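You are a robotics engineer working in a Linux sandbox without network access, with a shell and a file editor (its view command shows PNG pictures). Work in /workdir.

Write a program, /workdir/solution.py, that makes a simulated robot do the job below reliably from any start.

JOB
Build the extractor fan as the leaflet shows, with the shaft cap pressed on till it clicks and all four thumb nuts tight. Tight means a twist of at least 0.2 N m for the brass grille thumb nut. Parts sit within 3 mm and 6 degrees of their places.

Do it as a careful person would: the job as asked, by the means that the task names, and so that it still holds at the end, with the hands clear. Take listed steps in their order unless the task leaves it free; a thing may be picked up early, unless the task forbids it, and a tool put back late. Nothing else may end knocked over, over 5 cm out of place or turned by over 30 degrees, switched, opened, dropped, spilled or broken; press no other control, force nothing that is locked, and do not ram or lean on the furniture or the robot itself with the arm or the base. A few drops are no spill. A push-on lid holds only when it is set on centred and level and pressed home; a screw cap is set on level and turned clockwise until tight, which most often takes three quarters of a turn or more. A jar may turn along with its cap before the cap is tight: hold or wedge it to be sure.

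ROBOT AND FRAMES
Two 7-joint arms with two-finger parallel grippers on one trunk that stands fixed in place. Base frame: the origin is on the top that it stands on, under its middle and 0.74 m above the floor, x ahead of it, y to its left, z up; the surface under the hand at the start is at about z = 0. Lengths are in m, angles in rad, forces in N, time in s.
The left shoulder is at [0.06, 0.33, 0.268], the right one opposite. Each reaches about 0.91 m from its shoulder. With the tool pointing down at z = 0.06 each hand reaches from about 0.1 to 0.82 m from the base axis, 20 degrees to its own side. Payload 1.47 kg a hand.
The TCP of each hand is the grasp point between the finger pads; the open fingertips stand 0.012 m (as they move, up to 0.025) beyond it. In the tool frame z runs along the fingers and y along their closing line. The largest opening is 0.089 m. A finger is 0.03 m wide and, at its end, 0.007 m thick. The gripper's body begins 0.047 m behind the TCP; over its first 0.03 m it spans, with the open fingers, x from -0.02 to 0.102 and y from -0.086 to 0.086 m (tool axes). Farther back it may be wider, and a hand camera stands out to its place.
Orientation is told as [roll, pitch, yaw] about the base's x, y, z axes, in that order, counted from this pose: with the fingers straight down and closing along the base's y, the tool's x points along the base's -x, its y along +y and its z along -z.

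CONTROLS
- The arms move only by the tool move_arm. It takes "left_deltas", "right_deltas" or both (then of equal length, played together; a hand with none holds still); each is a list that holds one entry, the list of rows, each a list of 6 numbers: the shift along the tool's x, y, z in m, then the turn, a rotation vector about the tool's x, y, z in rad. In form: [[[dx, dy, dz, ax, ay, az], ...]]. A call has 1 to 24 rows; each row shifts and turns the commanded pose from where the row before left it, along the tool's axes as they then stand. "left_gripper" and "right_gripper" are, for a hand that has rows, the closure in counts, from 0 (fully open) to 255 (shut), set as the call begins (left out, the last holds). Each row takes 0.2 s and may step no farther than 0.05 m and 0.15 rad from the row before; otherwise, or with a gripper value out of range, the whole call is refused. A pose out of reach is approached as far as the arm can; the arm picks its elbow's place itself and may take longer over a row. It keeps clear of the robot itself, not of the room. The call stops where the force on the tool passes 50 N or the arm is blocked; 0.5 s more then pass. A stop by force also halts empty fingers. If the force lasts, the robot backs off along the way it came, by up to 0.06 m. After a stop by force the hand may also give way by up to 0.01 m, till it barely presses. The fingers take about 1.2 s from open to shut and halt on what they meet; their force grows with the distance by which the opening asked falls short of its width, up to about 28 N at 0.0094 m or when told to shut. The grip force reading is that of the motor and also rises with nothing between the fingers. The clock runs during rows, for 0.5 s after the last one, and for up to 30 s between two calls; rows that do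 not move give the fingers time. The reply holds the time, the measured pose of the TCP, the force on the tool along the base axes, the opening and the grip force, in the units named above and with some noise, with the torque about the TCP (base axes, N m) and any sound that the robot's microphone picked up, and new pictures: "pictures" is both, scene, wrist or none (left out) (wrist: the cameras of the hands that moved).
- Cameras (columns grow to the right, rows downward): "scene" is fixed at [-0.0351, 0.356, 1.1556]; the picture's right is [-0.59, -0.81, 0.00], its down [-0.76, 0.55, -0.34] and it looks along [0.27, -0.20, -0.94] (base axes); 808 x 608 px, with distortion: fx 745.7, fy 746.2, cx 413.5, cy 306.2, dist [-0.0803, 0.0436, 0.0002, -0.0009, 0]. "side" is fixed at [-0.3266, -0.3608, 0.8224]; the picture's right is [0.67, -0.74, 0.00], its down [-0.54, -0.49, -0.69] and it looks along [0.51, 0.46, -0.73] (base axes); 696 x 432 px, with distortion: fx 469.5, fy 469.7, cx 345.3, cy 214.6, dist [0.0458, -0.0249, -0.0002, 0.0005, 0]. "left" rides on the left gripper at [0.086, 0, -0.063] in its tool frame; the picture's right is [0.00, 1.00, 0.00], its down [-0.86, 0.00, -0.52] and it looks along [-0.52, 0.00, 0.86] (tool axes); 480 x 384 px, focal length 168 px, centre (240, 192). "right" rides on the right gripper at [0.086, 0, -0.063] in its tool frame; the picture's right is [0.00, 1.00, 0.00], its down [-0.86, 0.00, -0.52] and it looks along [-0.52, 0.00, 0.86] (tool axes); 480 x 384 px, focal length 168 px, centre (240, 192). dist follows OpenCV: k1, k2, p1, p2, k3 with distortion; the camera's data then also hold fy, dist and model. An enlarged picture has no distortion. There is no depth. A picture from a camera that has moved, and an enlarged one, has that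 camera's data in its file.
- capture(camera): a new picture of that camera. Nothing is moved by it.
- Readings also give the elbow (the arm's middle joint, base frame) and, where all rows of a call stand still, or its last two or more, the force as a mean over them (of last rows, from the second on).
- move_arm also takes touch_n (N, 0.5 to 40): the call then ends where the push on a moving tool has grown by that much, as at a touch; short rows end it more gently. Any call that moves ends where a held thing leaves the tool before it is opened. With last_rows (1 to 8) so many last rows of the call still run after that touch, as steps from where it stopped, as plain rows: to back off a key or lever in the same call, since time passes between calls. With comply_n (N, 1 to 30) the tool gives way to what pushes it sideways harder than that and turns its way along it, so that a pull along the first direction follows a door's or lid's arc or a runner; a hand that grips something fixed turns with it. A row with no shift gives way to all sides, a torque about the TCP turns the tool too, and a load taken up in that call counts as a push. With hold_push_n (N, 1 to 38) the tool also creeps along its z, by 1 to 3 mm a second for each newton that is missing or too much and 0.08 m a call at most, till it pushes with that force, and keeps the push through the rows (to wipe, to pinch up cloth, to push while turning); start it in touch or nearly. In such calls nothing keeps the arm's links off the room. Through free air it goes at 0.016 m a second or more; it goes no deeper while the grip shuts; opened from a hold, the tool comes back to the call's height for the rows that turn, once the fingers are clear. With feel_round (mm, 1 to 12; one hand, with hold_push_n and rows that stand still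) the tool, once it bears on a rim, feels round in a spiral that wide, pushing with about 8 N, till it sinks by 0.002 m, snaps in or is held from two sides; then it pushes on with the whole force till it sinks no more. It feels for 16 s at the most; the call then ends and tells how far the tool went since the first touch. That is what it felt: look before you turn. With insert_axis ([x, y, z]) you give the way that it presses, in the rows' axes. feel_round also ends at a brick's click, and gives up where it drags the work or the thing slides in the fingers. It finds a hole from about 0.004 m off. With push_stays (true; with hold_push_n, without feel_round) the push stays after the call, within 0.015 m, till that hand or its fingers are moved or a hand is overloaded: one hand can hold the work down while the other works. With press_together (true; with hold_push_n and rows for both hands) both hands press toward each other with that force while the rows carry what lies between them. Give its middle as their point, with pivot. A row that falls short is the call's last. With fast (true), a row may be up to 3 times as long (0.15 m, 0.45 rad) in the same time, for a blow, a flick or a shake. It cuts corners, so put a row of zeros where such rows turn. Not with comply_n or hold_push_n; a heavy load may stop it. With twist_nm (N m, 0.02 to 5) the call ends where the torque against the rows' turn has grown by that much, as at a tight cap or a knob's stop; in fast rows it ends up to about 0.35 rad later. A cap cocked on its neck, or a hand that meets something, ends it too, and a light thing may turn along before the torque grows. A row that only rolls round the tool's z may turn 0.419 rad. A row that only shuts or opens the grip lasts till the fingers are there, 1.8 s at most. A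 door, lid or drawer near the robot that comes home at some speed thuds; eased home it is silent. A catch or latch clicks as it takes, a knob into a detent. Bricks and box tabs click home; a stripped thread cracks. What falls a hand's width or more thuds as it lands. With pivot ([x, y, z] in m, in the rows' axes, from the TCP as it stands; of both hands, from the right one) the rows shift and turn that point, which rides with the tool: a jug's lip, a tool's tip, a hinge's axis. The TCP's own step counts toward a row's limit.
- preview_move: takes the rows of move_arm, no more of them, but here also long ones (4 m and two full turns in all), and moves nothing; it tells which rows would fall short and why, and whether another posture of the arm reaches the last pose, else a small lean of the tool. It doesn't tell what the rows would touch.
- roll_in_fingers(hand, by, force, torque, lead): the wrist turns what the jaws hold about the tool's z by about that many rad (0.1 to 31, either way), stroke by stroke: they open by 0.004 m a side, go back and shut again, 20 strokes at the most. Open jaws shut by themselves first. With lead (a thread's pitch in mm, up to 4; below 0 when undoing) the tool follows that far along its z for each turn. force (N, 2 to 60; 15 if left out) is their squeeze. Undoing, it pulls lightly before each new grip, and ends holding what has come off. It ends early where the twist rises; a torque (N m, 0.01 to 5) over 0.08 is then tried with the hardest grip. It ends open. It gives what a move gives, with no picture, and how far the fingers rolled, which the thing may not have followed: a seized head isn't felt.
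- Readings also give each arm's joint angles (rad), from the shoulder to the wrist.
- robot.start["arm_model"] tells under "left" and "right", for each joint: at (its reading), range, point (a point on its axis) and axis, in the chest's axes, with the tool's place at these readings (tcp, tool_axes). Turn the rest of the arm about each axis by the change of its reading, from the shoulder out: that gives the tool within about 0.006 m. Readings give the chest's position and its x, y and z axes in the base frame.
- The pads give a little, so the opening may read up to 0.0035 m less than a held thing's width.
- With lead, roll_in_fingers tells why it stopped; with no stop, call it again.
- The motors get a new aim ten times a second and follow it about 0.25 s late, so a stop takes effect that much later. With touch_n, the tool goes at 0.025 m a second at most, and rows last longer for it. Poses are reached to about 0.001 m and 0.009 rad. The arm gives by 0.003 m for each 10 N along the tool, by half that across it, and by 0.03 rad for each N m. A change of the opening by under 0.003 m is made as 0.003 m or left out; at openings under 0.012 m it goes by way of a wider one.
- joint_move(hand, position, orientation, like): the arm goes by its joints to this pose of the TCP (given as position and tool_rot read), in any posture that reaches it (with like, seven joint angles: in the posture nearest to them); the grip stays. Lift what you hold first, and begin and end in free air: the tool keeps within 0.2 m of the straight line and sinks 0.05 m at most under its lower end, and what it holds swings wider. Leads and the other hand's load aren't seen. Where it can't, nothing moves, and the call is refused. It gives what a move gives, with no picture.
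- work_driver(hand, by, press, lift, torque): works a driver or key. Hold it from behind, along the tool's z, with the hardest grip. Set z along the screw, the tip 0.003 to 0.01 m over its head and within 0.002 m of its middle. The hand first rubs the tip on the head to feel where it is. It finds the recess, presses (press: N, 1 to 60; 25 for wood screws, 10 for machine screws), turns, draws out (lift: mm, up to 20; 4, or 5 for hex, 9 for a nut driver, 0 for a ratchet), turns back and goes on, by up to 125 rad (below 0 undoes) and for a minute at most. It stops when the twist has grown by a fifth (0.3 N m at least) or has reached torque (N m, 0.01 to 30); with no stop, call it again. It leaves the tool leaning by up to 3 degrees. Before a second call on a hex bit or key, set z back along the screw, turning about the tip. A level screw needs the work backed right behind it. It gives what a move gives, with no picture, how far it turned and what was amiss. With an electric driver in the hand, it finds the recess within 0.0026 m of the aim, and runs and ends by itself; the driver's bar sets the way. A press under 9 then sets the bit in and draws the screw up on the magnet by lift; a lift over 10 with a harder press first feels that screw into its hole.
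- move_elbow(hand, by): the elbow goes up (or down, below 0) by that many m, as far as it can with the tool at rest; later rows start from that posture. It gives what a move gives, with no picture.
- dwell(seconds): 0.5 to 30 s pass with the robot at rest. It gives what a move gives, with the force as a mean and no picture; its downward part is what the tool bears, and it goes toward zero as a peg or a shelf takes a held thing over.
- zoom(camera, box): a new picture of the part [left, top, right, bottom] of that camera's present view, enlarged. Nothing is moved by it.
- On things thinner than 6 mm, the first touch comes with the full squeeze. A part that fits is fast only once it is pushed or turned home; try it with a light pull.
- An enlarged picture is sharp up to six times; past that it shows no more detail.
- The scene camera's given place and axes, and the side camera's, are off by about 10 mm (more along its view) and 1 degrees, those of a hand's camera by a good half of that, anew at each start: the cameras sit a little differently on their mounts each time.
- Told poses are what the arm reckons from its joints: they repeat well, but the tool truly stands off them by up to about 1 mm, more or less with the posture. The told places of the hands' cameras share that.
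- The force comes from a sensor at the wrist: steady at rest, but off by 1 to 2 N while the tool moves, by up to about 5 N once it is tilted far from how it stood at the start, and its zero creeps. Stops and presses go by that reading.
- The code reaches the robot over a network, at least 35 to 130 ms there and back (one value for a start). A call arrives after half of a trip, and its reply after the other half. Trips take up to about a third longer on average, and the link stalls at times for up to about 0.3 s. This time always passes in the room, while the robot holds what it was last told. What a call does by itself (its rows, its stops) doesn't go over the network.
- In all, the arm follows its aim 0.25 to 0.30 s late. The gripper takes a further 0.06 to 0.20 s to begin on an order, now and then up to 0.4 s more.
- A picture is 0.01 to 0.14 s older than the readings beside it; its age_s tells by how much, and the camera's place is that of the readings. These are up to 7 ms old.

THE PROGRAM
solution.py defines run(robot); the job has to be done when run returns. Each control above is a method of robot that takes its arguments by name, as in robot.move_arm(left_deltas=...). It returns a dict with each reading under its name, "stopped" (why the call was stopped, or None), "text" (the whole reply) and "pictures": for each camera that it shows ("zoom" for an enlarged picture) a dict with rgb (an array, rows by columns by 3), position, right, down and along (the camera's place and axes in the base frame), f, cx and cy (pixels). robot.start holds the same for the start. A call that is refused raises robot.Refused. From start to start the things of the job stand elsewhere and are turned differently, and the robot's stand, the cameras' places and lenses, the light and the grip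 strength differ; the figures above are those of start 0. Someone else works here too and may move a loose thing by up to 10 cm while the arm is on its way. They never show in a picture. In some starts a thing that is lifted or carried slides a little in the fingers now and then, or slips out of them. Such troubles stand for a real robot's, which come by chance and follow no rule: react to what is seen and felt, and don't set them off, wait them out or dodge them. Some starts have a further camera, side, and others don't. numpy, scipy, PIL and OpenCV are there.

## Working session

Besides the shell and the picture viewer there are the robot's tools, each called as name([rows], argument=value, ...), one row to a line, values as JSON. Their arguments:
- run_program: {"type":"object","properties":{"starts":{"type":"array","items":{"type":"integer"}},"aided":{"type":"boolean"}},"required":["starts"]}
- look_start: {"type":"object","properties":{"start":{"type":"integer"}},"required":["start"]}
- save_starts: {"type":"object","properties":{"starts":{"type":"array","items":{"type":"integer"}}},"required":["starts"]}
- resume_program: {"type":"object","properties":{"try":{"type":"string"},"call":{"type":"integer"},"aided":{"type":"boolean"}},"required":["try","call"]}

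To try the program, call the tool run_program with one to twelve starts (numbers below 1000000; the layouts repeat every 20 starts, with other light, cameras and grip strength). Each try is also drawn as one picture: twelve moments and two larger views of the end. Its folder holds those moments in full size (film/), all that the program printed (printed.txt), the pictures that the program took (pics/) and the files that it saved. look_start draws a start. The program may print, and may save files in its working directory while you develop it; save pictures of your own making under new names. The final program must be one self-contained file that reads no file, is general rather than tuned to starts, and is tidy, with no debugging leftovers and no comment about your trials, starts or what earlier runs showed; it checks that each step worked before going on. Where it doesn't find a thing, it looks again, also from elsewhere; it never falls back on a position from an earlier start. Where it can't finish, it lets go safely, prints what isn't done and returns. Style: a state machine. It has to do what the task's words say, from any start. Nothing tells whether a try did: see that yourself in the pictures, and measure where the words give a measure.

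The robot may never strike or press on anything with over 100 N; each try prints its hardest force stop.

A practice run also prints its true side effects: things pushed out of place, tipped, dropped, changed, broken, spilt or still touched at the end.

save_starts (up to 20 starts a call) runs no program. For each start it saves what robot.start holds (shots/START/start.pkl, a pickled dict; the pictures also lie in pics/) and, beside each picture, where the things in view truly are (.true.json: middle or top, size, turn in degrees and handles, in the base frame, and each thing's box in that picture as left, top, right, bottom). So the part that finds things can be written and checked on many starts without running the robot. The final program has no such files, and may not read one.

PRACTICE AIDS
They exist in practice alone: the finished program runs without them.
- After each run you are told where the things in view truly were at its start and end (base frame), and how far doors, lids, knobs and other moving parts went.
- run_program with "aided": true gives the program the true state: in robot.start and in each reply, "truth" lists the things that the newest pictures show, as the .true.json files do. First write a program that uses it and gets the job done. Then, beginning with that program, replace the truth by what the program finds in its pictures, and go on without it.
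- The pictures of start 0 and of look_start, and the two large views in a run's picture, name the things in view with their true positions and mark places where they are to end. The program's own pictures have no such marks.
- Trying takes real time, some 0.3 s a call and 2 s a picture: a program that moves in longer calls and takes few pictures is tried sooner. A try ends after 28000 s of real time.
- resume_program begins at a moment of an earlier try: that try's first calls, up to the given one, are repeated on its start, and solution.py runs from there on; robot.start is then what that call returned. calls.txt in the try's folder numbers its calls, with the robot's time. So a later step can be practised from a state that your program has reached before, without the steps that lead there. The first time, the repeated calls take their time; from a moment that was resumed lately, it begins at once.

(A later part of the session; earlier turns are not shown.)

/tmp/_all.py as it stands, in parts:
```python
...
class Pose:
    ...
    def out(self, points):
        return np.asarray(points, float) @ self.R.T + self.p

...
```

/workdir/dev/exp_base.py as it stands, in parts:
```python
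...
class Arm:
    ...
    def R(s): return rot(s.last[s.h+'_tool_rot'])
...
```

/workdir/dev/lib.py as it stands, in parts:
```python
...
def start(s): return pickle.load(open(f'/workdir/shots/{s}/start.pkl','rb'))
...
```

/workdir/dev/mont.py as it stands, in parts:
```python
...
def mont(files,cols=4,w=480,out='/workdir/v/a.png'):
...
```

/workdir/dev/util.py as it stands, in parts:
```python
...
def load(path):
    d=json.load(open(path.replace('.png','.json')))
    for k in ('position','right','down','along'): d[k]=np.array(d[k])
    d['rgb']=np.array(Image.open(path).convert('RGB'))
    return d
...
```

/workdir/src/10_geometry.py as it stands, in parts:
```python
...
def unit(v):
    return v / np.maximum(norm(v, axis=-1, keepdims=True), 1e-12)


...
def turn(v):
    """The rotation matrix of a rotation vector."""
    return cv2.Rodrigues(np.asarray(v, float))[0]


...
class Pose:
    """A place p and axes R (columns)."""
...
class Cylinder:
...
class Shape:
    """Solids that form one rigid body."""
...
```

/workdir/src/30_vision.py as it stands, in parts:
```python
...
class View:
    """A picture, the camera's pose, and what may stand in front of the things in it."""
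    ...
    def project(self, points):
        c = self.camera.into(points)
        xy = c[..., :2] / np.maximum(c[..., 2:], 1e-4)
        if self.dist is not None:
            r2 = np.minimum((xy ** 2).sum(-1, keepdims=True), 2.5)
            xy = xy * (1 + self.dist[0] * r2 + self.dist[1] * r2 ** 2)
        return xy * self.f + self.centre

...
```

```bash
cd /workdir && cat dev/armfit.py dev/util.py dev/exp_base.py dev/common.py dev/e8.py dev/e4.py dev/mont.py dev/pr.sh; head -c 1500 shots/3/pics/000_scene.true.json
```

```text
import sys; sys.path.insert(0,'/workdir/dev')
from util import *
from scipy.spatial.transform import Rotation as Rot
def caps(m,chest,sign):
    P=np.array(m['point'])+chest; A=np.array(m['axis'],float)
    A[[0,2,4,6]]*=sign
    A[[1,3,5]]*=sign
    S=P[1]; up=A[2]; lat=A[1]; E=P[3]; el=A[3]; W=P[4]; fa=A[4]; wl=A[5]; F=P[6]; tz=A[6]
    tcp=np.array(m['tcp'])+chest
    T=np.array(m['tool_axes'])
    Z=np.array([0,0,1.])
    C=[]
    C.append((S-0.268*Z,S,0.048))
    C.append((S,S+0.085*lat,0.05))
    C.append((S+0.085*lat,S+0.075*lat+0.09*up,0.045))
    C.append((S+0.075*lat+0.09*up,S+0.16*up,0.045))
    C.append((S+0.16*up,E+0.0*el,0.046))
    C.append((E,E-0.085*el,0.046))
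    K=W-0.25*fa
    C.append((E-0.08*el,K-0.05*el,0.045))
    C.append((K-0.05*el,W-0.21*fa,0.045))
    C.append((W-0.21*fa,W-0.14*fa,0.042))
    C.append((W-0.14*fa,W-0.05*fa-0.065*wl,0.03))
    C.append((W-0.05*fa-0.065*wl,W-0.06*wl,0.035))
    C.append((W-0.06*wl,W+0.01*wl,0.04))
    C.append((F-0.13*tz,F,0.04))
    C.append((F,tcp-0.08*tz,0.038))
    C.append((tcp-0.07*tz+0.086*T[:,0],tcp-0.07*tz+0.086*T[:,0],0.02))
    C.append((tcp-0.13*tz-0.06*T[:,0],tcp-0.13*tz-0.06*T[:,0],0.025))
    return C,P,A
def draw(s,c,scale=1.3):
    d=pickle.load(open(f'/workdir/shots/{s}/start.pkl','rb')); p=d['pictures'][c]
    im=cv2.resize(p['rgb'],None,fx=scale,fy=scale,interpolation=cv2.INTER_CUBIC)
    for h,sg in(('left',-1),('right',1)):
        C,P,A=caps(d['arm_model'][h],np.array(d['chest position']),sg)
        for a,b,r in C:
            M=np.zeros(im.shape[:2],'u1')
            for t in np.linspace(0,1,15):
                uv,z=proj(p,a+(b-a)*t)
                if z>0.1 and abs(uv).max()<2000: cv2.circle(M,tuple((uv*scale).astype(int).tolist()),int(r/z*p['f']*scale),255,-1)
            cs,_=cv2.findContours(M,0,1); cv2.drawContours(im,cs,-1,(255,0,0),1)
    return im
if __name__=='__main__':
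    ims=[draw(s,'side') for s in eval(sys.argv[1])]
    Image.fromarray(np.vstack([np.hstack(ims[:2]),np.hstack(ims[2:])])).save('/workdir/v/a.png')
    d=pickle.load(open(f'/workdir/shots/0/start.pkl','rb'))
    for h in('left','right'):
        m=d['arm_model'][h]; P=np.array(m['point']); print(np.linalg.norm(np.diff(np.vstack([P,m['tcp']]),axis=0),axis=1))
import numpy as np, cv2, json, pickle, glob
from PIL import Image
def load(path):
    d=json.load(open(path.replace('.png','.json')))
    for k in ('position','right','down','along'): d[k]=np.array(d[k])
    d['rgb']=np.array(Image.open(path).convert('RGB'))
    return d
def proj(p,X):
    R=np.array([p['right'],p['down'],p['along']])
    c=(np.asarray(X,float)-p['position'])@R.T
    x,y=c[...,0]/c[...,2],c[...,1]/c[...,2]
    if 'dist' in p:
        k1,k2,p1,p2,k3=p['dist']; r2=x*x+y*y; s=1+k1*r2+k2*r2*r2+k3*r2**3
        x,y=x*s+2*p1*x*y+p2*(r2+2*x*x),y*s+p1*(r2+2*y*y)+2*p2*x*y
    return np.stack([p['cx']+p['f']*x,p['cy']+p.get('fy',p['f'])*y],-1),c[...,2]
def ortho(p,x0,x1,y0,y1,res,z=0):
    xs=np.arange(x1,x0,-res); ys=np.arange(y1,y0,-res)
    X,Y=np.meshgrid(xs,ys,indexing='ij')
    uv,d=proj(p,np.stack([X,Y,X*0+z],-1))
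    uv[d<0.01]=-100
    return cv2.remap(p['rgb'],uv[...,0].astype('f4'),uv[...,1].astype('f4'),cv2.INTER_LINEAR)
def truth(s):
    return json.load(open(f'/workdir/shots/{s}/pics/000_scene.true.json'))['things']
def H(s):
    sl=np.array([t['centre'] for t in truth(s) if 'sleeve' in t['name']])
    return sl.mean(0)[:2]
import numpy as np, time, pickle
from scipy.spatial.transform import Rotation as Rot
R0=np.diag([-1.,1,-1])
def rot(rpy): return Rot.from_euler('xyz',rpy).as_matrix()@R0
def rpy(R): return Rot.from_matrix(R@R0.T).as_euler('xyz')
def down(yaw,pitch=0): return Rot.from_euler('z',yaw).as_matrix()@Rot.from_euler('y',pitch).as_matrix()@R0
def rod(a,t):
    K=np.array([[0,-a[2],a[1]],[a[2],0,-a[0]],[-a[1],a[0],0]])
    return np.eye(3)+np.sin(t)*K+(1-np.cos(t))*K@K
def fl(x): return [float(v) for v in x]
class Arm:
    def __init__(s,robot,h):
        start=robot.start; s.r=robot; s.h=h; s.last=start
        m=start['arm_model'][h]; c=np.array(start['chest position']); C=np.array(start['chest axes']).T
        s.q0=np.array(m['at']); s.lim=np.array(m['range'])
        s.P=np.array(m['point'])@C.T+c; s.A=np.array(m['axis'])@C.T; s.A/=np.linalg.norm(s.A,axis=1)[:,None]
        s.tcp=C@np.array(m['tcp'])+c; s.T=C@np.array(m['tool_axes']).T
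        s.sg=-1 if h=='left' else 1
    def fk(s,q):
        R=np.eye(3); t=np.zeros(3); P=[];A=[]
        for i in range(7):
            P.append(R@s.P[i]+t); A.append(R@s.A[i])
            Q=rod(s.A[i],q[i]-s.q0[i]); t=t+R@(s.P[i]-Q@s.P[i]); R=R@Q
        return R@s.tcp+t,R@s.T,np.array(P),np.array(A)
    def ik(s,p1,R1,q3=0):
        p1=np.array(p1); d=p1-0.25*R1[:,2]-s.P[0]; az=np.arctan2(d[1],d[0])*s.sg
        q=np.array([az-q3,0,q3,1.2,0,1.2,0.])
        pp,R,_,_=s.fk(q); x=R.T@R1[:,0]; q[6]=s.sg*np.arctan2(x[1],x[0])
        for i in range(60):
            p,R,P,A=s.fk(q); J=np.vstack([np.cross(A,p-P).T,A.T]); J[:,2]=0
            e=np.r_[p1-p,Rot.from_matrix(R1@R.T).as_rotvec()]
            dq=J.T@np.linalg.solve(J@J.T+1e-4*np.eye(6),e); q+=dq/max(1,abs(dq).max()/0.3)
        q[6]=(q[6]+np.pi)%(2*np.pi)-np.pi
        return q,np.linalg.norm(e)
    @property
    def p(s): return np.array(s.last[s.h+'_position'])
    @property
    def R(s): return rot(s.last[s.h+'_tool_rot'])
    def show(s,tag=''):
        L=s.last;h=s.h
        extra=[l for l in L['text'].split('\n') if not l.startswith(('left_','right_','chest','time','left joints','right joints'))]
        print(tag,'t',L['time'],h[0],L[h+'_position'],L[h+'_tool_rot'],'F',L[h+'_wrist_force'],'T',L[h+'_torque'],'w',L[h+'_width'],L[h+'_gripper_force'],extra)
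    def jm(s,p,R,q3=0):
        q,e=s.ik(p,R,q3); t=time.time()
        try:
            s.last=s.r.joint_move(hand=s.h,position=fl(p),orientation=fl(rpy(R)),like=fl(q))
            s.show('jm'); print('   like',q.round(2),round(e,4),'got',s.last[s.h+'_joint angles'],'real',round(time.time()-t,2))
        except s.r.Refused as ex: print('REFUSED',ex,q.round(2),e)
    def rows(s,rows,grip=None,**k):
        if grip is not None: k[s.h+'_gripper']=grip
        s.last=s.r.move_arm(**{s.h+'_deltas':[[fl(r) for r in rows]]},**k); return s.last
    def go(s,p,R=None,step=0.045,tag='go',still=0,**k):
        p0,Ra=s.p,s.R; p=np.array(p); R=Ra if R is None else R
        rv=Rot.from_matrix(Ra.T@R).as_rotvec()
        n=int(max(1,np.ceil(np.linalg.norm(p-p0)/step),np.ceil(np.linalg.norm(rv)/0.14)))
        rows=[[*((Ra@Rot.from_rotvec(rv*i/n).as_matrix()).T@(p-p0)/n),*(rv/n)] for i in range(n)]+[[0]*6]*still
        for i in range(0,len(rows),24):
            s.rows(rows[i:i+24],**k)
            if s.last['stopped']: break
        if tag: s.show(tag)
        return s.last
    def grip(s,c,n=1):
        s.rows([[0]*6]*n,grip=c); s.show('grip %d'%c)
    def zoom_at(s,X,half,pic=None):
        R=s.R; c=s.p+R@[0.086,0,-0.063]; ax=np.array([R@[0,1,0],R@[-0.8565,0,-0.5162],R@[-0.5162,0,0.8565]])
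        v=ax@(np.array(X)-c); u=np.array([240,192])+167.9*v[:2]/v[2]; w=max(40,167.9*half/v[2]*1.25); h=w*0.8
        u=np.clip(u,[w,h],[480-w,384-h])
        return s.r.zoom(camera=s.h,box=[int(u[0]-w),int(u[1]-h),int(u[0]+w),int(u[1]+h)])['pictures']['zoom']
def cnt(w): return int(round(255*(1-w/0.0888)))
class X:
    def __init__(s,robot):
        s.robot=robot; s.L=Arm(robot,'left'); s.R=Arm(robot,'right'); s.log=[]
        s.H=np.array([0.33,-0.04,0.0]); s.S=[s.H+[a*0.058,b*0.058,0] for a,b in((-1,1),(1,1),(1,-1),(-1,-1))]
    def tr(s,name=''):
        T=s.robot.capture(camera='scene')['truth']
        if name: print('   TRUTH',[(t['centre'],t['yaw'],t['tilt'],t['foot_top_z']) for t in T if name in t['name']])
        return T
    def snap(s,A,tag,half=0.02,dz=0.02):
        s.log.append((tag,A.h,A.p,A.R,A.last[A.h+'_width'],A.zoom_at(A.p+A.R[:,2]*dz,half)))
    def pick(s,A,xy,z,yaw,w,tag,half=0.02,c=255):
        p=np.array([xy[0],xy[1],z])
        A.jm([p[0],p[1],0.22],down(yaw)); A.rows([[0]*6],grip=cnt(w+0.016))
        A.go(p+[0,0,0.03],down(yaw),tag=None); A.go(p,down(yaw),touch_n=5,tag='down'); A.grip(c)
        A.go([p[0],p[1],0.24],tag='lift'); s.snap(A,tag+' lifted',half)
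    def save(s): pickle.dump(s.log,open('log.pkl','wb'))
def run(robot):
    x=X(robot); L,Rr,H,S=x.L,x.R,x.H,x.S
    q=lambda: Rr.last['right_joint angles']
    def spin(a,grip,dz=0.,step=0.419,**k):
        n=int(np.ceil(abs(a)/step)); t=time.time()
        Rr.rows([[0]*6]+[[0,0,dz/n,0,0,a/n]]*n,grip=grip,**k); Rr.show('spin %.2f'%a); print('   q',q(),'real',round(time.time()-t,1))
    Rr.grip(cnt(0.05))
    Rr.jm([0.28,-0.27,0.12],down(-2.9)); x.log.append(('peg','right',Rr.p,Rr.R,0,Rr.zoom_at([0.31,-0.27,0.015],0.02)))
    x.pick(Rr,[0.272,-0.214],0.009+0.002+0.025,-2.5,0.016,'grommet',c=cnt(0.0150))
    Rr.jm(S[3]+[0.0005,0.001,0.24],down(-1.57)); Rr.go(S[3]+[0.0005,0.001,0.19],down(-1.57)); x.snap(Rr,'gr above',0.025,0.03)
    Rr.go(S[3]+[0.0005,0.001,0.178],down(-1.57))
    for i in range(6):
        Rr.rows([[0,0,0.002,0,0,0],[0]*6,[0]*6]); Rr.show('gr')
    x.snap(Rr,'gr on',0.025,0.02); x.tr('grommet')
    Rr.go(S[3]+[0,0,0.24]); x.tr('grommet')
    Rr.jm([0.28,-0.2,0.22],down(-2.5)); Rr.go([0.28,-0.2,0.038]); Rr.grip(cnt(0.03)); Rr.go([0.28,-0.2,0.2])
    x.pick(Rr,[0.337,-0.265],0.009+0.005+0.025,-3.14,0.026,'nut')
    Rr.jm(S[2]+[0.0005,0.001,0.24],down(-1.57)); Rr.go(S[2]+[0.0005,0.001,0.19],down(-1.57)); x.snap(Rr,'nut above',0.025,0.03); Rr.go(S[2]+[0.0005,0.001,0.16],touch_n=3,step=0.005,tag='nut'); x.tr('nut')
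    x.save()
    if Rr.last['right_width']<0.02: return
    print(q())
    spin(-(q()[6]+2.6)/0.9,cnt(0.036))
    for i in range(6):
        spin(5.7,255,dz=5.7/6.283*0.001,twist_nm=0.1); x.tr('nut')
        spin(-5.7,cnt(0.034))
    spin(4.0,255,dz=4.0/6.283*0.001,twist_nm=0.1,step=0.25); x.tr('nut')
    for i in range(20):
        spin(0.08,255)
    x.tr('nut')
def cnt(w): return int(round(255*(1-w/0.0888)))
def run(robot):
    L=Arm(robot,'left'); Rr=Arm(robot,'right')
    H=np.array([0.33,-0.04,0.0]); log=[]
    def tr(name=''):
        T=robot.capture(camera='scene')['truth']
        if name: print('   TRUTH',[(t['centre'],t['yaw'],t['tilt'],t['foot_top_z']) for t in T if name in t['name']])
        return T
    def snap(A,tag,half=0.02,dz=0.02):
        log.append((tag,A.h,A.p,A.R,A.last[A.h+'_width'],A.zoom_at(A.p+A.R[:,2]*dz,half)))
    def pick(A,xy,z,yaw,w,tag,half=0.02):
        p=np.array([xy[0],xy[1],z])
        A.jm([p[0],p[1],0.22],down(yaw)); A.rows([[0]*6],grip=cnt(w+0.016))
        A.go(p+[0,0,0.03],down(yaw),tag=None); A.go(p,down(yaw),touch_n=5,tag='down'); A.grip(255)
        snap(A,tag+' gripped',half)
        A.go([p[0],p[1],0.24],tag='lift'); snap(A,tag+' lifted',half)
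    def put(A,xy,z0,z1,yaw,w,tag,half=0.02,touch=6,release=True):
        p=np.array([xy[0],xy[1],z0])
        A.jm([p[0],p[1],0.24],down(yaw)); A.go(p+[0,0,0.012],down(yaw),tag='above'); snap(A,tag+' above',half)
        A.rows([[0,0,(A.p[2]-z1)/4,0,0,0]]*4,touch_n=touch); A.show('PUT '+tag); snap(A,tag+' in',half)
        if release:
            A.grip(cnt(w+0.012)); A.go([p[0],p[1],0.24],tag='up')
    S=[H+[a*0.058,b*0.058,0] for a,b in((-1,1),(1,1),(1,-1),(-1,-1))]
    def where(name,near):
        T=[t for t in tr() if name in t['name']]
        return min(T,key=lambda t:np.hypot(t['centre'][0]-near[0],t['centre'][1]-near[1]))
    Rr.jm([0.46,-0.19,0.2],down(-1.57)); Rr.grip(cnt(0.034)); Rr.go([0.46,-0.19,0.065],down(-1.57)); Rr.go([0.46,-0.19,0.04],touch_n=2,step=0.003,tag='blades'); z=Rr.p[2]+0.002; Rr.go([0.46,-0.19,0.2])
    pick(Rr,[0.46,-0.19],z,-1.57,0.026,'imp',0.055)
    put(Rr,H,0.12+z-0.009+0.004,0.10,-1.57,0.026,'imp',0.055); tr('impeller')
    Rr.go(H+[0,0,0.19]); snap(Rr,'imp on',0.03,0.07); Rr.go(H+[0,0,0.24])
    pick(Rr,[0.278,-0.462],0.028,-3.14,0.018,'cap')
    put(Rr,H,0.12+0.028+0.004,0.12,-1.57,0.018,'cap',touch=4,release=False); tr('cap')
    for i in range(8):
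        Rr.rows([[0,0,0.0015,0,0,0]]); Rr.show('press')
        if Rr.last['right_wrist_force'][2]>36: break
    snap(Rr,'cap pressed'); tr('cap')
    Rr.rows([[0,0,-0.004,0,0,0]]); Rr.show('back')
    Rr.grip(cnt(0.03)); Rr.go(H+[0,0,0.19]); snap(Rr,'cap on',0.03,0.07); Rr.go(H+[0,0,0.26]); tr('cap')
    def sleeve(A,xy,yaw,s,yaw2):
        p=np.array([xy[0],xy[1],0.009+0.047+0.025])
        A.jm([p[0],p[1],0.22],down(yaw)); A.rows([[0]*6],grip=cnt(0.03))
        A.go(p+[0,0,0.03],down(yaw),tag=None); A.go(p,down(yaw),touch_n=5,tag='down'); A.grip(255)
        snap(A,'sleeve gripped',0.04,0.03); A.go([p[0],p[1],0.26],tag='lift')
        p=S[s]+[0,0,0.151+0.072+0.006]
        A.jm(p+[0,0,0.03],down(yaw2)); A.go(p,down(yaw2),tag='above'); snap(A,'sleeve above',0.045,0.04)
        A.rows([[0,0,(A.p[2]-0.125)/4,0,0,0]]*4,touch_n=6); A.show('PUT sleeve'); snap(A,'sleeve in',0.04,0.03)
        A.grip(cnt(0.026)); A.go([p[0],p[1],0.26],tag='up'); tr('sleeve')
    sleeve(Rr,[0.31,-0.27],-1.57,2,-1.57); sleeve(Rr,[0.24,-0.27],-3.14,3,-1.57)
    Rr.jm([0.35,-0.33,0.25],down(-2.5))
    sleeve(L,[0.31,0.19],1.57,1,1.57); sleeve(L,[0.24,0.19],3.14,0,1.57)
    L.jm([0.35,0.3,0.25],down(2.5))
    pick(Rr,[0.449,-0.372],0.009+0.006+0.025,np.radians(12-90),0.033,'grille',0.1)
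    put(Rr,H,0.151+0.031+0.006,0.15,-1.57,0.033,'grille',0.1); tr('grille')
    Rr.go(H+[0,0,0.24]); snap(Rr,'grille on',0.1,0.09)
    pick(Rr,[0.305,-0.309],0.009+0.005+0.025,-3.14,0.026,'nut')
    Rr.jm([0.35,-0.15,0.3],down(-3.14))
    L.jm([0.35,0.15,0.3],down(4.71,-1.0)); log.append(('nut side','left',L.p,L.R,0,L.zoom_at(Rr.p-[0,0,0.025],0.03))); L.jm([0.35,0.3,0.25],down(2.5))
    put(Rr,S[2],0.151+0.03+0.004,0.16,-1.57,0.026,'nut',touch=4,release=False); tr('nut')
    pickle.dump(log,open('log.pkl','wb'))
import sys,glob
from PIL import Image, ImageDraw
def mont(files,cols=4,w=480,out='/workdir/v/a.png'):
    ims=[Image.open(f).convert('RGB') if isinstance(f,str) else Image.fromarray(f) for f in files]
    h=int(w*ims[0].height/ims[0].width); rows=(len(ims)+cols-1)//cols
    M=Image.new('RGB',(cols*w,rows*h))
    for i,im in enumerate(ims):
        im=im.resize((w,h),Image.BICUBIC)
        if isinstance(files[i],str): ImageDraw.Draw(im).text((3,3),files[i].split('/')[-1][:-4],fill=(255,0,255))
        M.paste(im,((i%cols)*w,(i//cols)*h))
    M.save(out)
if __name__=='__main__':
    run=glob.glob(f'/workdir/runs/{int(sys.argv[1]):03d}_*')[0]
    fs=sorted(f for f in glob.glob(run+'/pics/*.png') if not f.split('/')[-1].startswith('000'))
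    fs=eval('fs[%s]'%sys.argv[2]) if ':' in sys.argv[2] else [fs[int(i)] for i in sys.argv[2].split(',')]
    mont(fs,int(sys.argv[3]) if len(sys.argv)>3 else 4,int(sys.argv[4]) if len(sys.argv)>4 else 480)
#!/bin/bash
grep -v '^   like' /workdir/runs/$(printf %03d $1)_*/printed.txt | grep -v '^jm' | sed -e 's/the force on the tool changed by as much as was asked.*got/TOUCH/' | cut -c1-${2:-230}
{"time_s": 0.0, "things": [{"name": "red draft flap", "centre": [0.455, 0.12, 0.02], "size": [0.098, 0.098, 0.021], "yaw": -90.0, "tilt": 0, "foot_top_z": [0.009, 0.03], "box": [269, 239, 332, 298]}, {"name": "fan motor", "centre": [0.512, 0.323, 0.047], "size": [0.133, 0.133, 0.075], "yaw": 27.0, "tilt": 0, "foot_top_z": [0.009, 0.084], "box": [145, 216, 225, 288]}, {"name": "yellow impeller", "centre": [0.46, -0.19, 0.022], "size": [0.094, 0.096, 0.026], "yaw": -90.0, "tilt": 0, "foot_top_z": [0.009, 0.035], "box": [469, 231, 530, 287]}, {"name": "white fan grille", "centre": [0.449, -0.372, 0.019], "size": [0.15, 0.15, 0.02], "yaw": 12.0, "tilt": 0, "foot_top_z": [0.009, 0.029], "box": [555, 210, 677, 319]}, {"name": "rubber grommet", "centre": [0.515, -0.021, 0.015], "size": [0.016, 0.016, 0.012], "yaw": 113.0, "tilt": 0, "foot_top_z": [0.009, 0.021], "box": [385, 223, 395, 235]}, {"name": "cream spacer sleeve", "centre": [0.31, 0.19, 0.045], "size": [0.013, 0.013, 0.072], "yaw": -90.0, "tilt": 0, "foot_top_z": [0.009, 0.081], "box": [237, 344, 256, 364]}, {"name": "rubber grommet", "centre": [0.137, 0.129, 0.006], "size": [0.016, 0.016, 0.012], "yaw": -180.0, "tilt": 0, "foot_top_z": [0.0, 0.012], "box": [284, 471, 297, 483]}, {"name": "cream spacer sleeve", "centre": [0.24, 0.19, 0.045], "size": [0.013, 0.013, 0.072], "yaw": -90.0, "tilt": 0, "foot_top_z": [0.009, 0.081], "box":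 [235, 393, 255, 411]}, {"name": "rubber grommet", "centre": [0.348, -0.165, 0.015], "size": 
```

View /workdir/shots/9/pics/000_side.png

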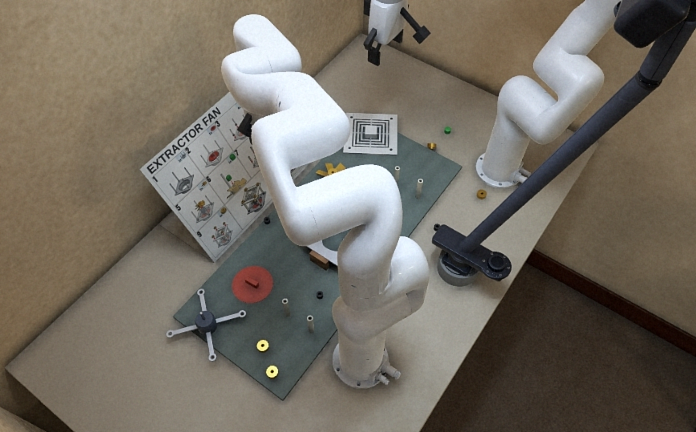

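View /workdir/shots/9/pics/000_scene.png

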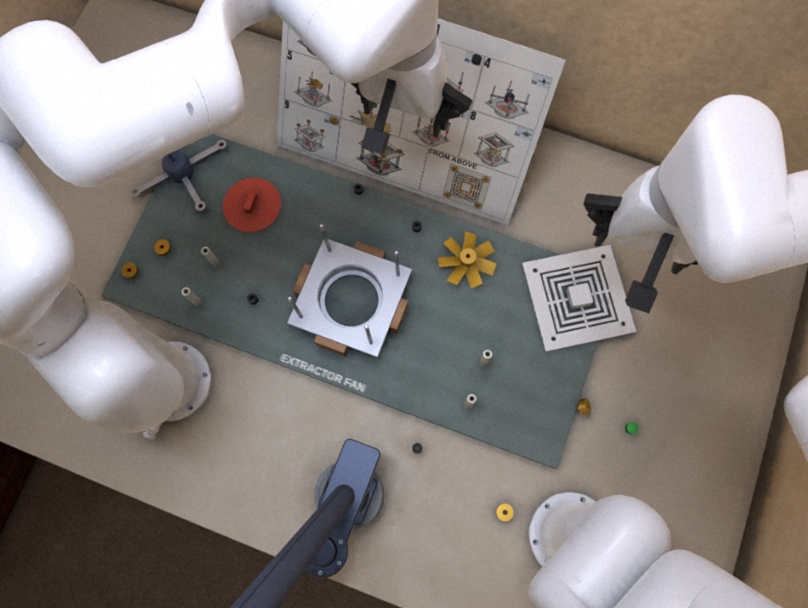

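```bash
cd /workdir && cat > /tmp/m.py <<'E'
exec(open('/workdir/dev/lib.py').read())
S=start(9); a=View(S['pictures']['scene']); b=View(S['pictures']['side'])
def ray(v,uv):
    r=least_squares(lambda x: v.project(v.camera.out(np.r_[x,1]))-uv,[0,0]).x
    return unit(v.camera.R@np.r_[r,1])
def tri(u,w):
    A=0;B=0
    for v,uv in((a,u),(b,w)):
        d=ray(v,np.array(uv,float)); P=np.eye(3)-np.outer(d,d); A=A+P;B=B+P@v.camera.p
    p=np.linalg.solve(A,B); return p,a.project(p),b.project(p)
print(a.camera.p,b.camera.p)
print(tri((362,443),(440,232)));print(tri((326,553),(496,263)));print(tri((343,497),(468,245)))
# pole line: intersect planes
n=[np.cross(ray(v,np.array(p,float)),ray(v,np.array(q,float))) for v,p,q in((a,(343,497),(255,608)),(b,(468,245),(650,80)))]
print(unit(np.cross(*n)))
ims=[]
for s in (0,2,5,11,14,17):
    S=start(s); print(s,S['pictures']['scene']['position'],S['pictures']['side']['position'])
    ims.append(S['pictures']['side']['rgb'])
mont(ims,3,640)
E
python3 /tmp/m.py
```

```text
[ 0.0327 -0.0851  1.1163] [-0.1724  0.7037  1.2681]
(array([0.0602, 0.0025, 0.1178]), array([360.8452, 450.4083]), array([435.8634, 230.4431]))
(array([-0.0887, -0.0048,  0.1088]), array([325.4942, 556.7586]), array([493.827 , 262.4314]))
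(array([-0.0137, -0.0004,  0.1239]), array([342.1949, 502.5862]), array([464.8302, 244.0013]))
[-0.2499  0.006   0.9683]
0 [-0.0351  0.356   1.1556] [-0.3266 -0.3608  0.8224]
2 [-0.088   0.0076  0.7768] [0.2852 0.1511 1.1961]
5 [-0.0828  0.0084  0.7819] [0.5066 0.7359 0.8731]
11 [-0.0537 -0.0096  1.1051] [0.5524 0.1153 1.1049]
14 [-0.1291 -0.4413  0.8563] [0.5004 0.7377 0.856 ]
17 [-0.0787  0.1561  1.0916] [0.523  0.7455 0.9127]
```

View /workdir/v/a.png

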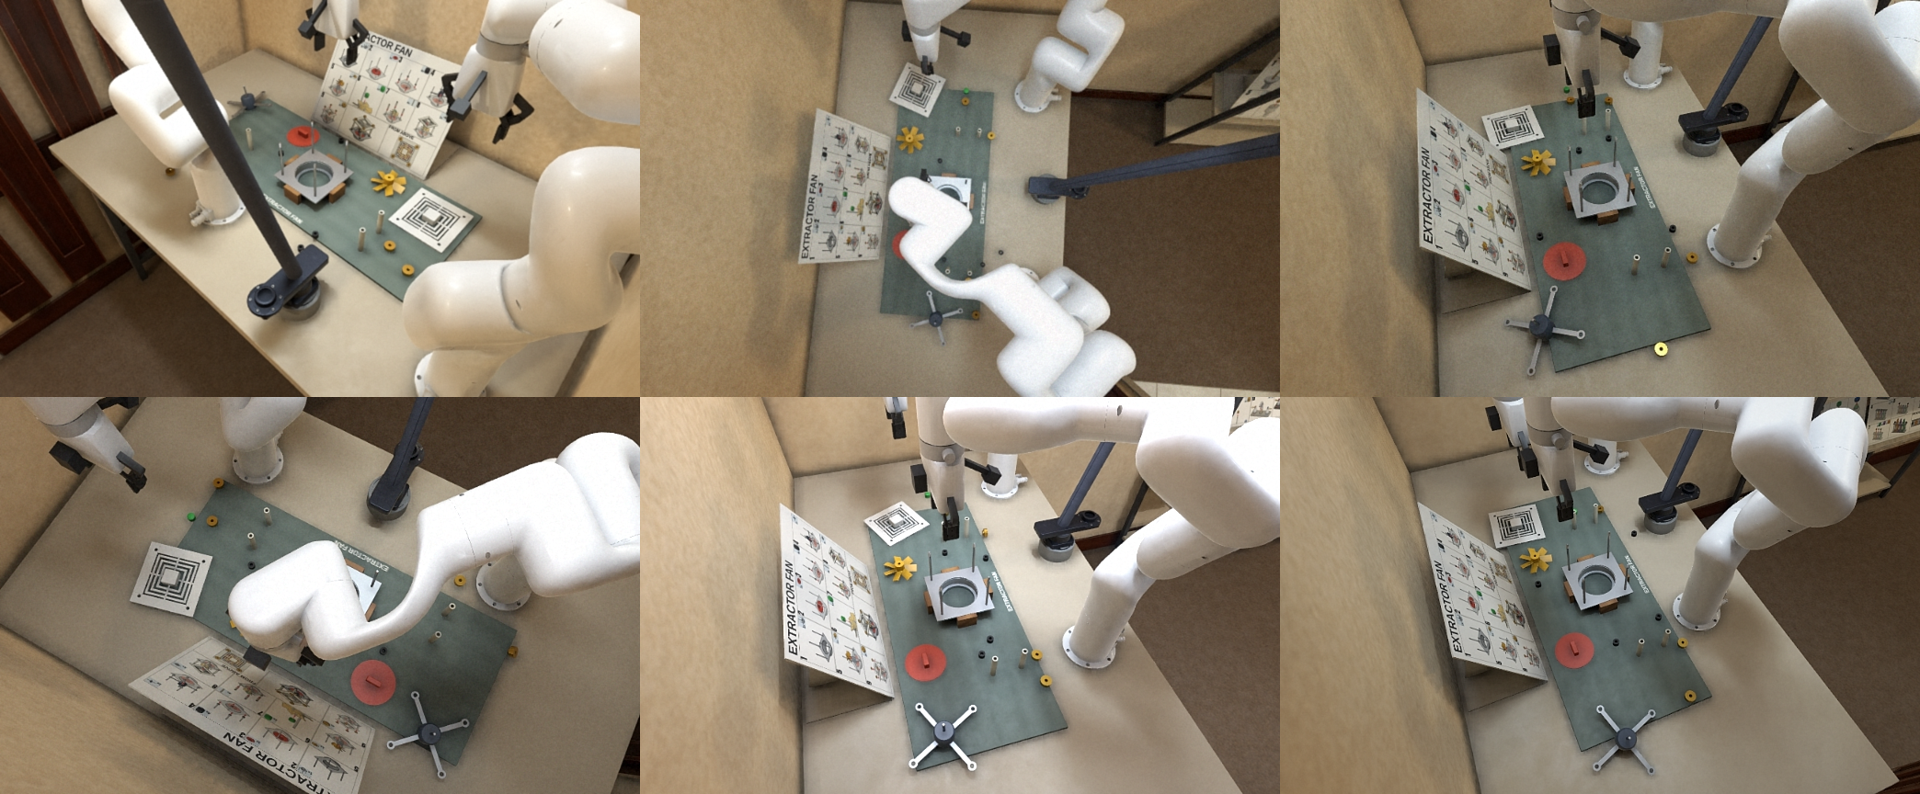

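```bash
cd /workdir && python3 - <<'E'
import re
s=open('src/20_parts.py').read()
i=s.index('MAST = ')
s=s[:i]+'''MAST = Shape(Cylinder(0.095, 0, 0.08), Box((-0.11, -0.028, 0.07), (0.065, 0.028, 0.115)),
             Box((-0.02, -0.02, 0), (0.02, 0.02, 1.0), Pose((-0.012, 0, 0.11), turn(Y * -0.25))))
'''
open('src/20_parts.py','w').write(s)
import pickle
L=pickle.load(open('runs/012_start3/log.pkl','rb'))
p=L[1][-1]; print({k:(v if k!='rgb' else v.shape) for k,v in p.items()})
E
grep -B3 -A3 'left the tool' runs/011_start3/printed.txt | cut -c1-330 | head -30; tail -8 runs/011_start3/calls.txt | cut -c1-200; grep -E 'PUT|TOUCH' <(dev/pr.sh 7 260; dev/pr.sh 10 260; dev/pr.sh 6 260) | head -20
```

```text
{'position': array([ 0.3426, -0.1626,  0.3031]), 'right': array([ 0.5977, -0.8017, -0.001 ]), 'down': array([-0.6867, -0.5125,  0.5154]), 'along': array([-0.4138, -0.3074, -0.857 ]), 'f': 995.2, 'cx': 243.0, 'cy': -68.7, 'age_s': 0.104, 'rgb': (384, 480, 3)}
309 469.1 s move_arm
310 470.2 s move_arm
311 471.3 s move_arm
312 472.4 s move_arm
313 473.5 s move_arm
314 474.6 s move_arm
315 475.8 s move_arm
316 475.9 s capture
blades t 165.1 r [0.4598, -0.1904, 0.0456] [0.0, 0.0, -1.571] F [0.0, 0.2, 1.0] T [-0.04, 0.03, 0.01] w 0.034 0.1 ["stopped in row 9 (right hand): TOUCH"]
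PUT imp t 180.8 r [0.3303, -0.0397, 0.1543] [0.0, -0.002, -1.569] F [0.8, 0.5, -2.4] T [-0.08, 0.1, -0.01] w 0.0261 28.1 ["stopped in row 2 (right hand): TOUCH"]
PUT cap t 201.9 r [0.3303, -0.0393, 0.166] [-0.002, 0.002, -1.564] F [0.2, 0.4, 0.4] T [-0.07, 0.02, -0.02] w 0.0182 27.7 ["stopped in row 1 (right hand): TOUCH"]
PUT sleeve t 231.5 r [0.3879, -0.0985, 0.1334] [0.0, -0.003, -1.569] F [-0.3, 0.8, 1.0] T [-0.08, 0.04, -0.01] w 0.0129 27.9 ["stopped in row 4 (right hand): TOUCH"]
PUT sleeve t 253.4 r [0.2723, -0.0978, 0.1254] [-0.005, 0.002, -1.571] F [0.2, 0.4, 0.7] T [-0.08, 0.05, -0.01] w 0.0129 27.7 []
PUT sleeve t 276.6 l [0.3879, 0.018, 0.133] [0.0, -0.002, 1.571] F [0.2, 0.8, 1.3] T [-0.05, 0.03, 0.01] w 0.0129 27.6 ["stopped in row 4 (left hand): TOUCH"]
PUT sleeve t 298.3 l [0.2724, 0.0187, 0.1324] [0.0, -0.005, 1.566] F [-0.2, 0.3, 1.2] T [-0.12, 0.04, 0.01] w 0.0129 28.3 ["stopped in row 4 (left hand): TOUCH"]
PUT grille t 320.2 r [0.3304, -0.0406, 0.1691] [0.002, 0.002, -1.575] F [0.0, 1.4, 0.5] T [-0.12, 0.09, 0.03] w 0.034 27.9 ["stopped in row 4 (right hand): TOUCH"]
PUT nut t 347.3 r [0.3879, -0.0982, 0.1745] [0.002, 0.0, -1.571] F [0.9, 1.0, 0.7] T [-0.12, 0.08, 0.01] w 0.0251 27.6 ["stopped in row 4 (right hand): TOUCH"]
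touch t 246.1 r [0.3313, -0.0376, 0.1463] [-0.002, 0.002, -1.572] F [0.5, 0.2, 0.5] T [-0.09, 0.08, 0.0] w 0.0182 28.8 ["stopped in row 7 (right hand): TOUCH"]
PUT sleeve t 293.9 r [0.3878, -0.0979, 0.1327] [0.0, 0.002, -1.564] F [0.8, -0.1, 1.2] T [-0.11, 0.04, 0.0] w 0.0129 28.0 ["stopped in row 4 (right hand): TOUCH"]
PUT sleeve t 315.4 r [0.2719, -0.0971, 0.125] [0.0, -0.002, -1.569] F [0.8, 1.0, 0.5] T [-0.13, 0.05, -0.01] w 0.0129 28.0 []
PUT sleeve t 339.2 l [0.3884, 0.0174, 0.1331] [0.0, 0.0, 1.571] F [0.5, 1.3, 1.6] T [-0.11, 0.0, 0.01] w 0.0129 28.2 ["stopped in row 4 (left hand): TOUCH"]
PUT sleeve t 360.4 l [0.2721, 0.0181, 0.1325] [0.0, -0.005, 1.569] F [0.1, 1.1, 1.3] T [-0.11, 0.03, 0.01] w 0.0129 28.6 ["stopped in row 4 (left hand): TOUCH"]
grille t 381.4 r [0.3305, -0.0398, 0.1643] [0.002, 0.002, -1.572] F [0.4, 0.2, 0.7] T [0.03, 0.1, 0.01] w 0.034 27.6 ["stopped in row 5 (right hand): TOUCH"]
nut t 400.7 r [0.3886, -0.0983, 0.1734] [-0.002, -0.003, -1.569] F [0.6, 1.0, 0.6] T [-0.08, 0.04, 0.0] w 0.0251 28.4 ["stopped in row 6 (right hand): TOUCH"]
mat t 8.3 l [0.3305, 0.1, 0.0343] [-0.002, -0.004, 1.571] F [-0.2, 0.3, 0.7] T [0.01, 0.0, 0.0] w 0.0188 0.4 ["stopped in row 8 (left hand): TOUCH"]
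plate t 17.2 l [0.3302, 0.0215, 0.0693] [0.0, 0.004, 0.0] F [-0.2, 0.2, 0.6] T [0.0, 0.0, 0.02] w 0.0 21.8 ["stopped in row 8 (left hand): TOUCH"]
PUT flap t 36.3 l [0.3308, -0.0387, 0.0503] [0.002, 0.002, 1.57] F [0.1, 0.2, 0.7] T [0.0, -0.03, 0.0] w 0.0119 27.7 ["stopped in row 4 (left hand): TOUCH"]
PUT grommet t 57.2 l [0.3883, 0.0176, 0.1756] [0.005, -0.005, 1.567] F [0.1, 0.1, 0.0] T [-0.02, 0.02, 0.01] w 0.0145 28.5 ["stopped in row 1 (left hand): TOUCH"]
```

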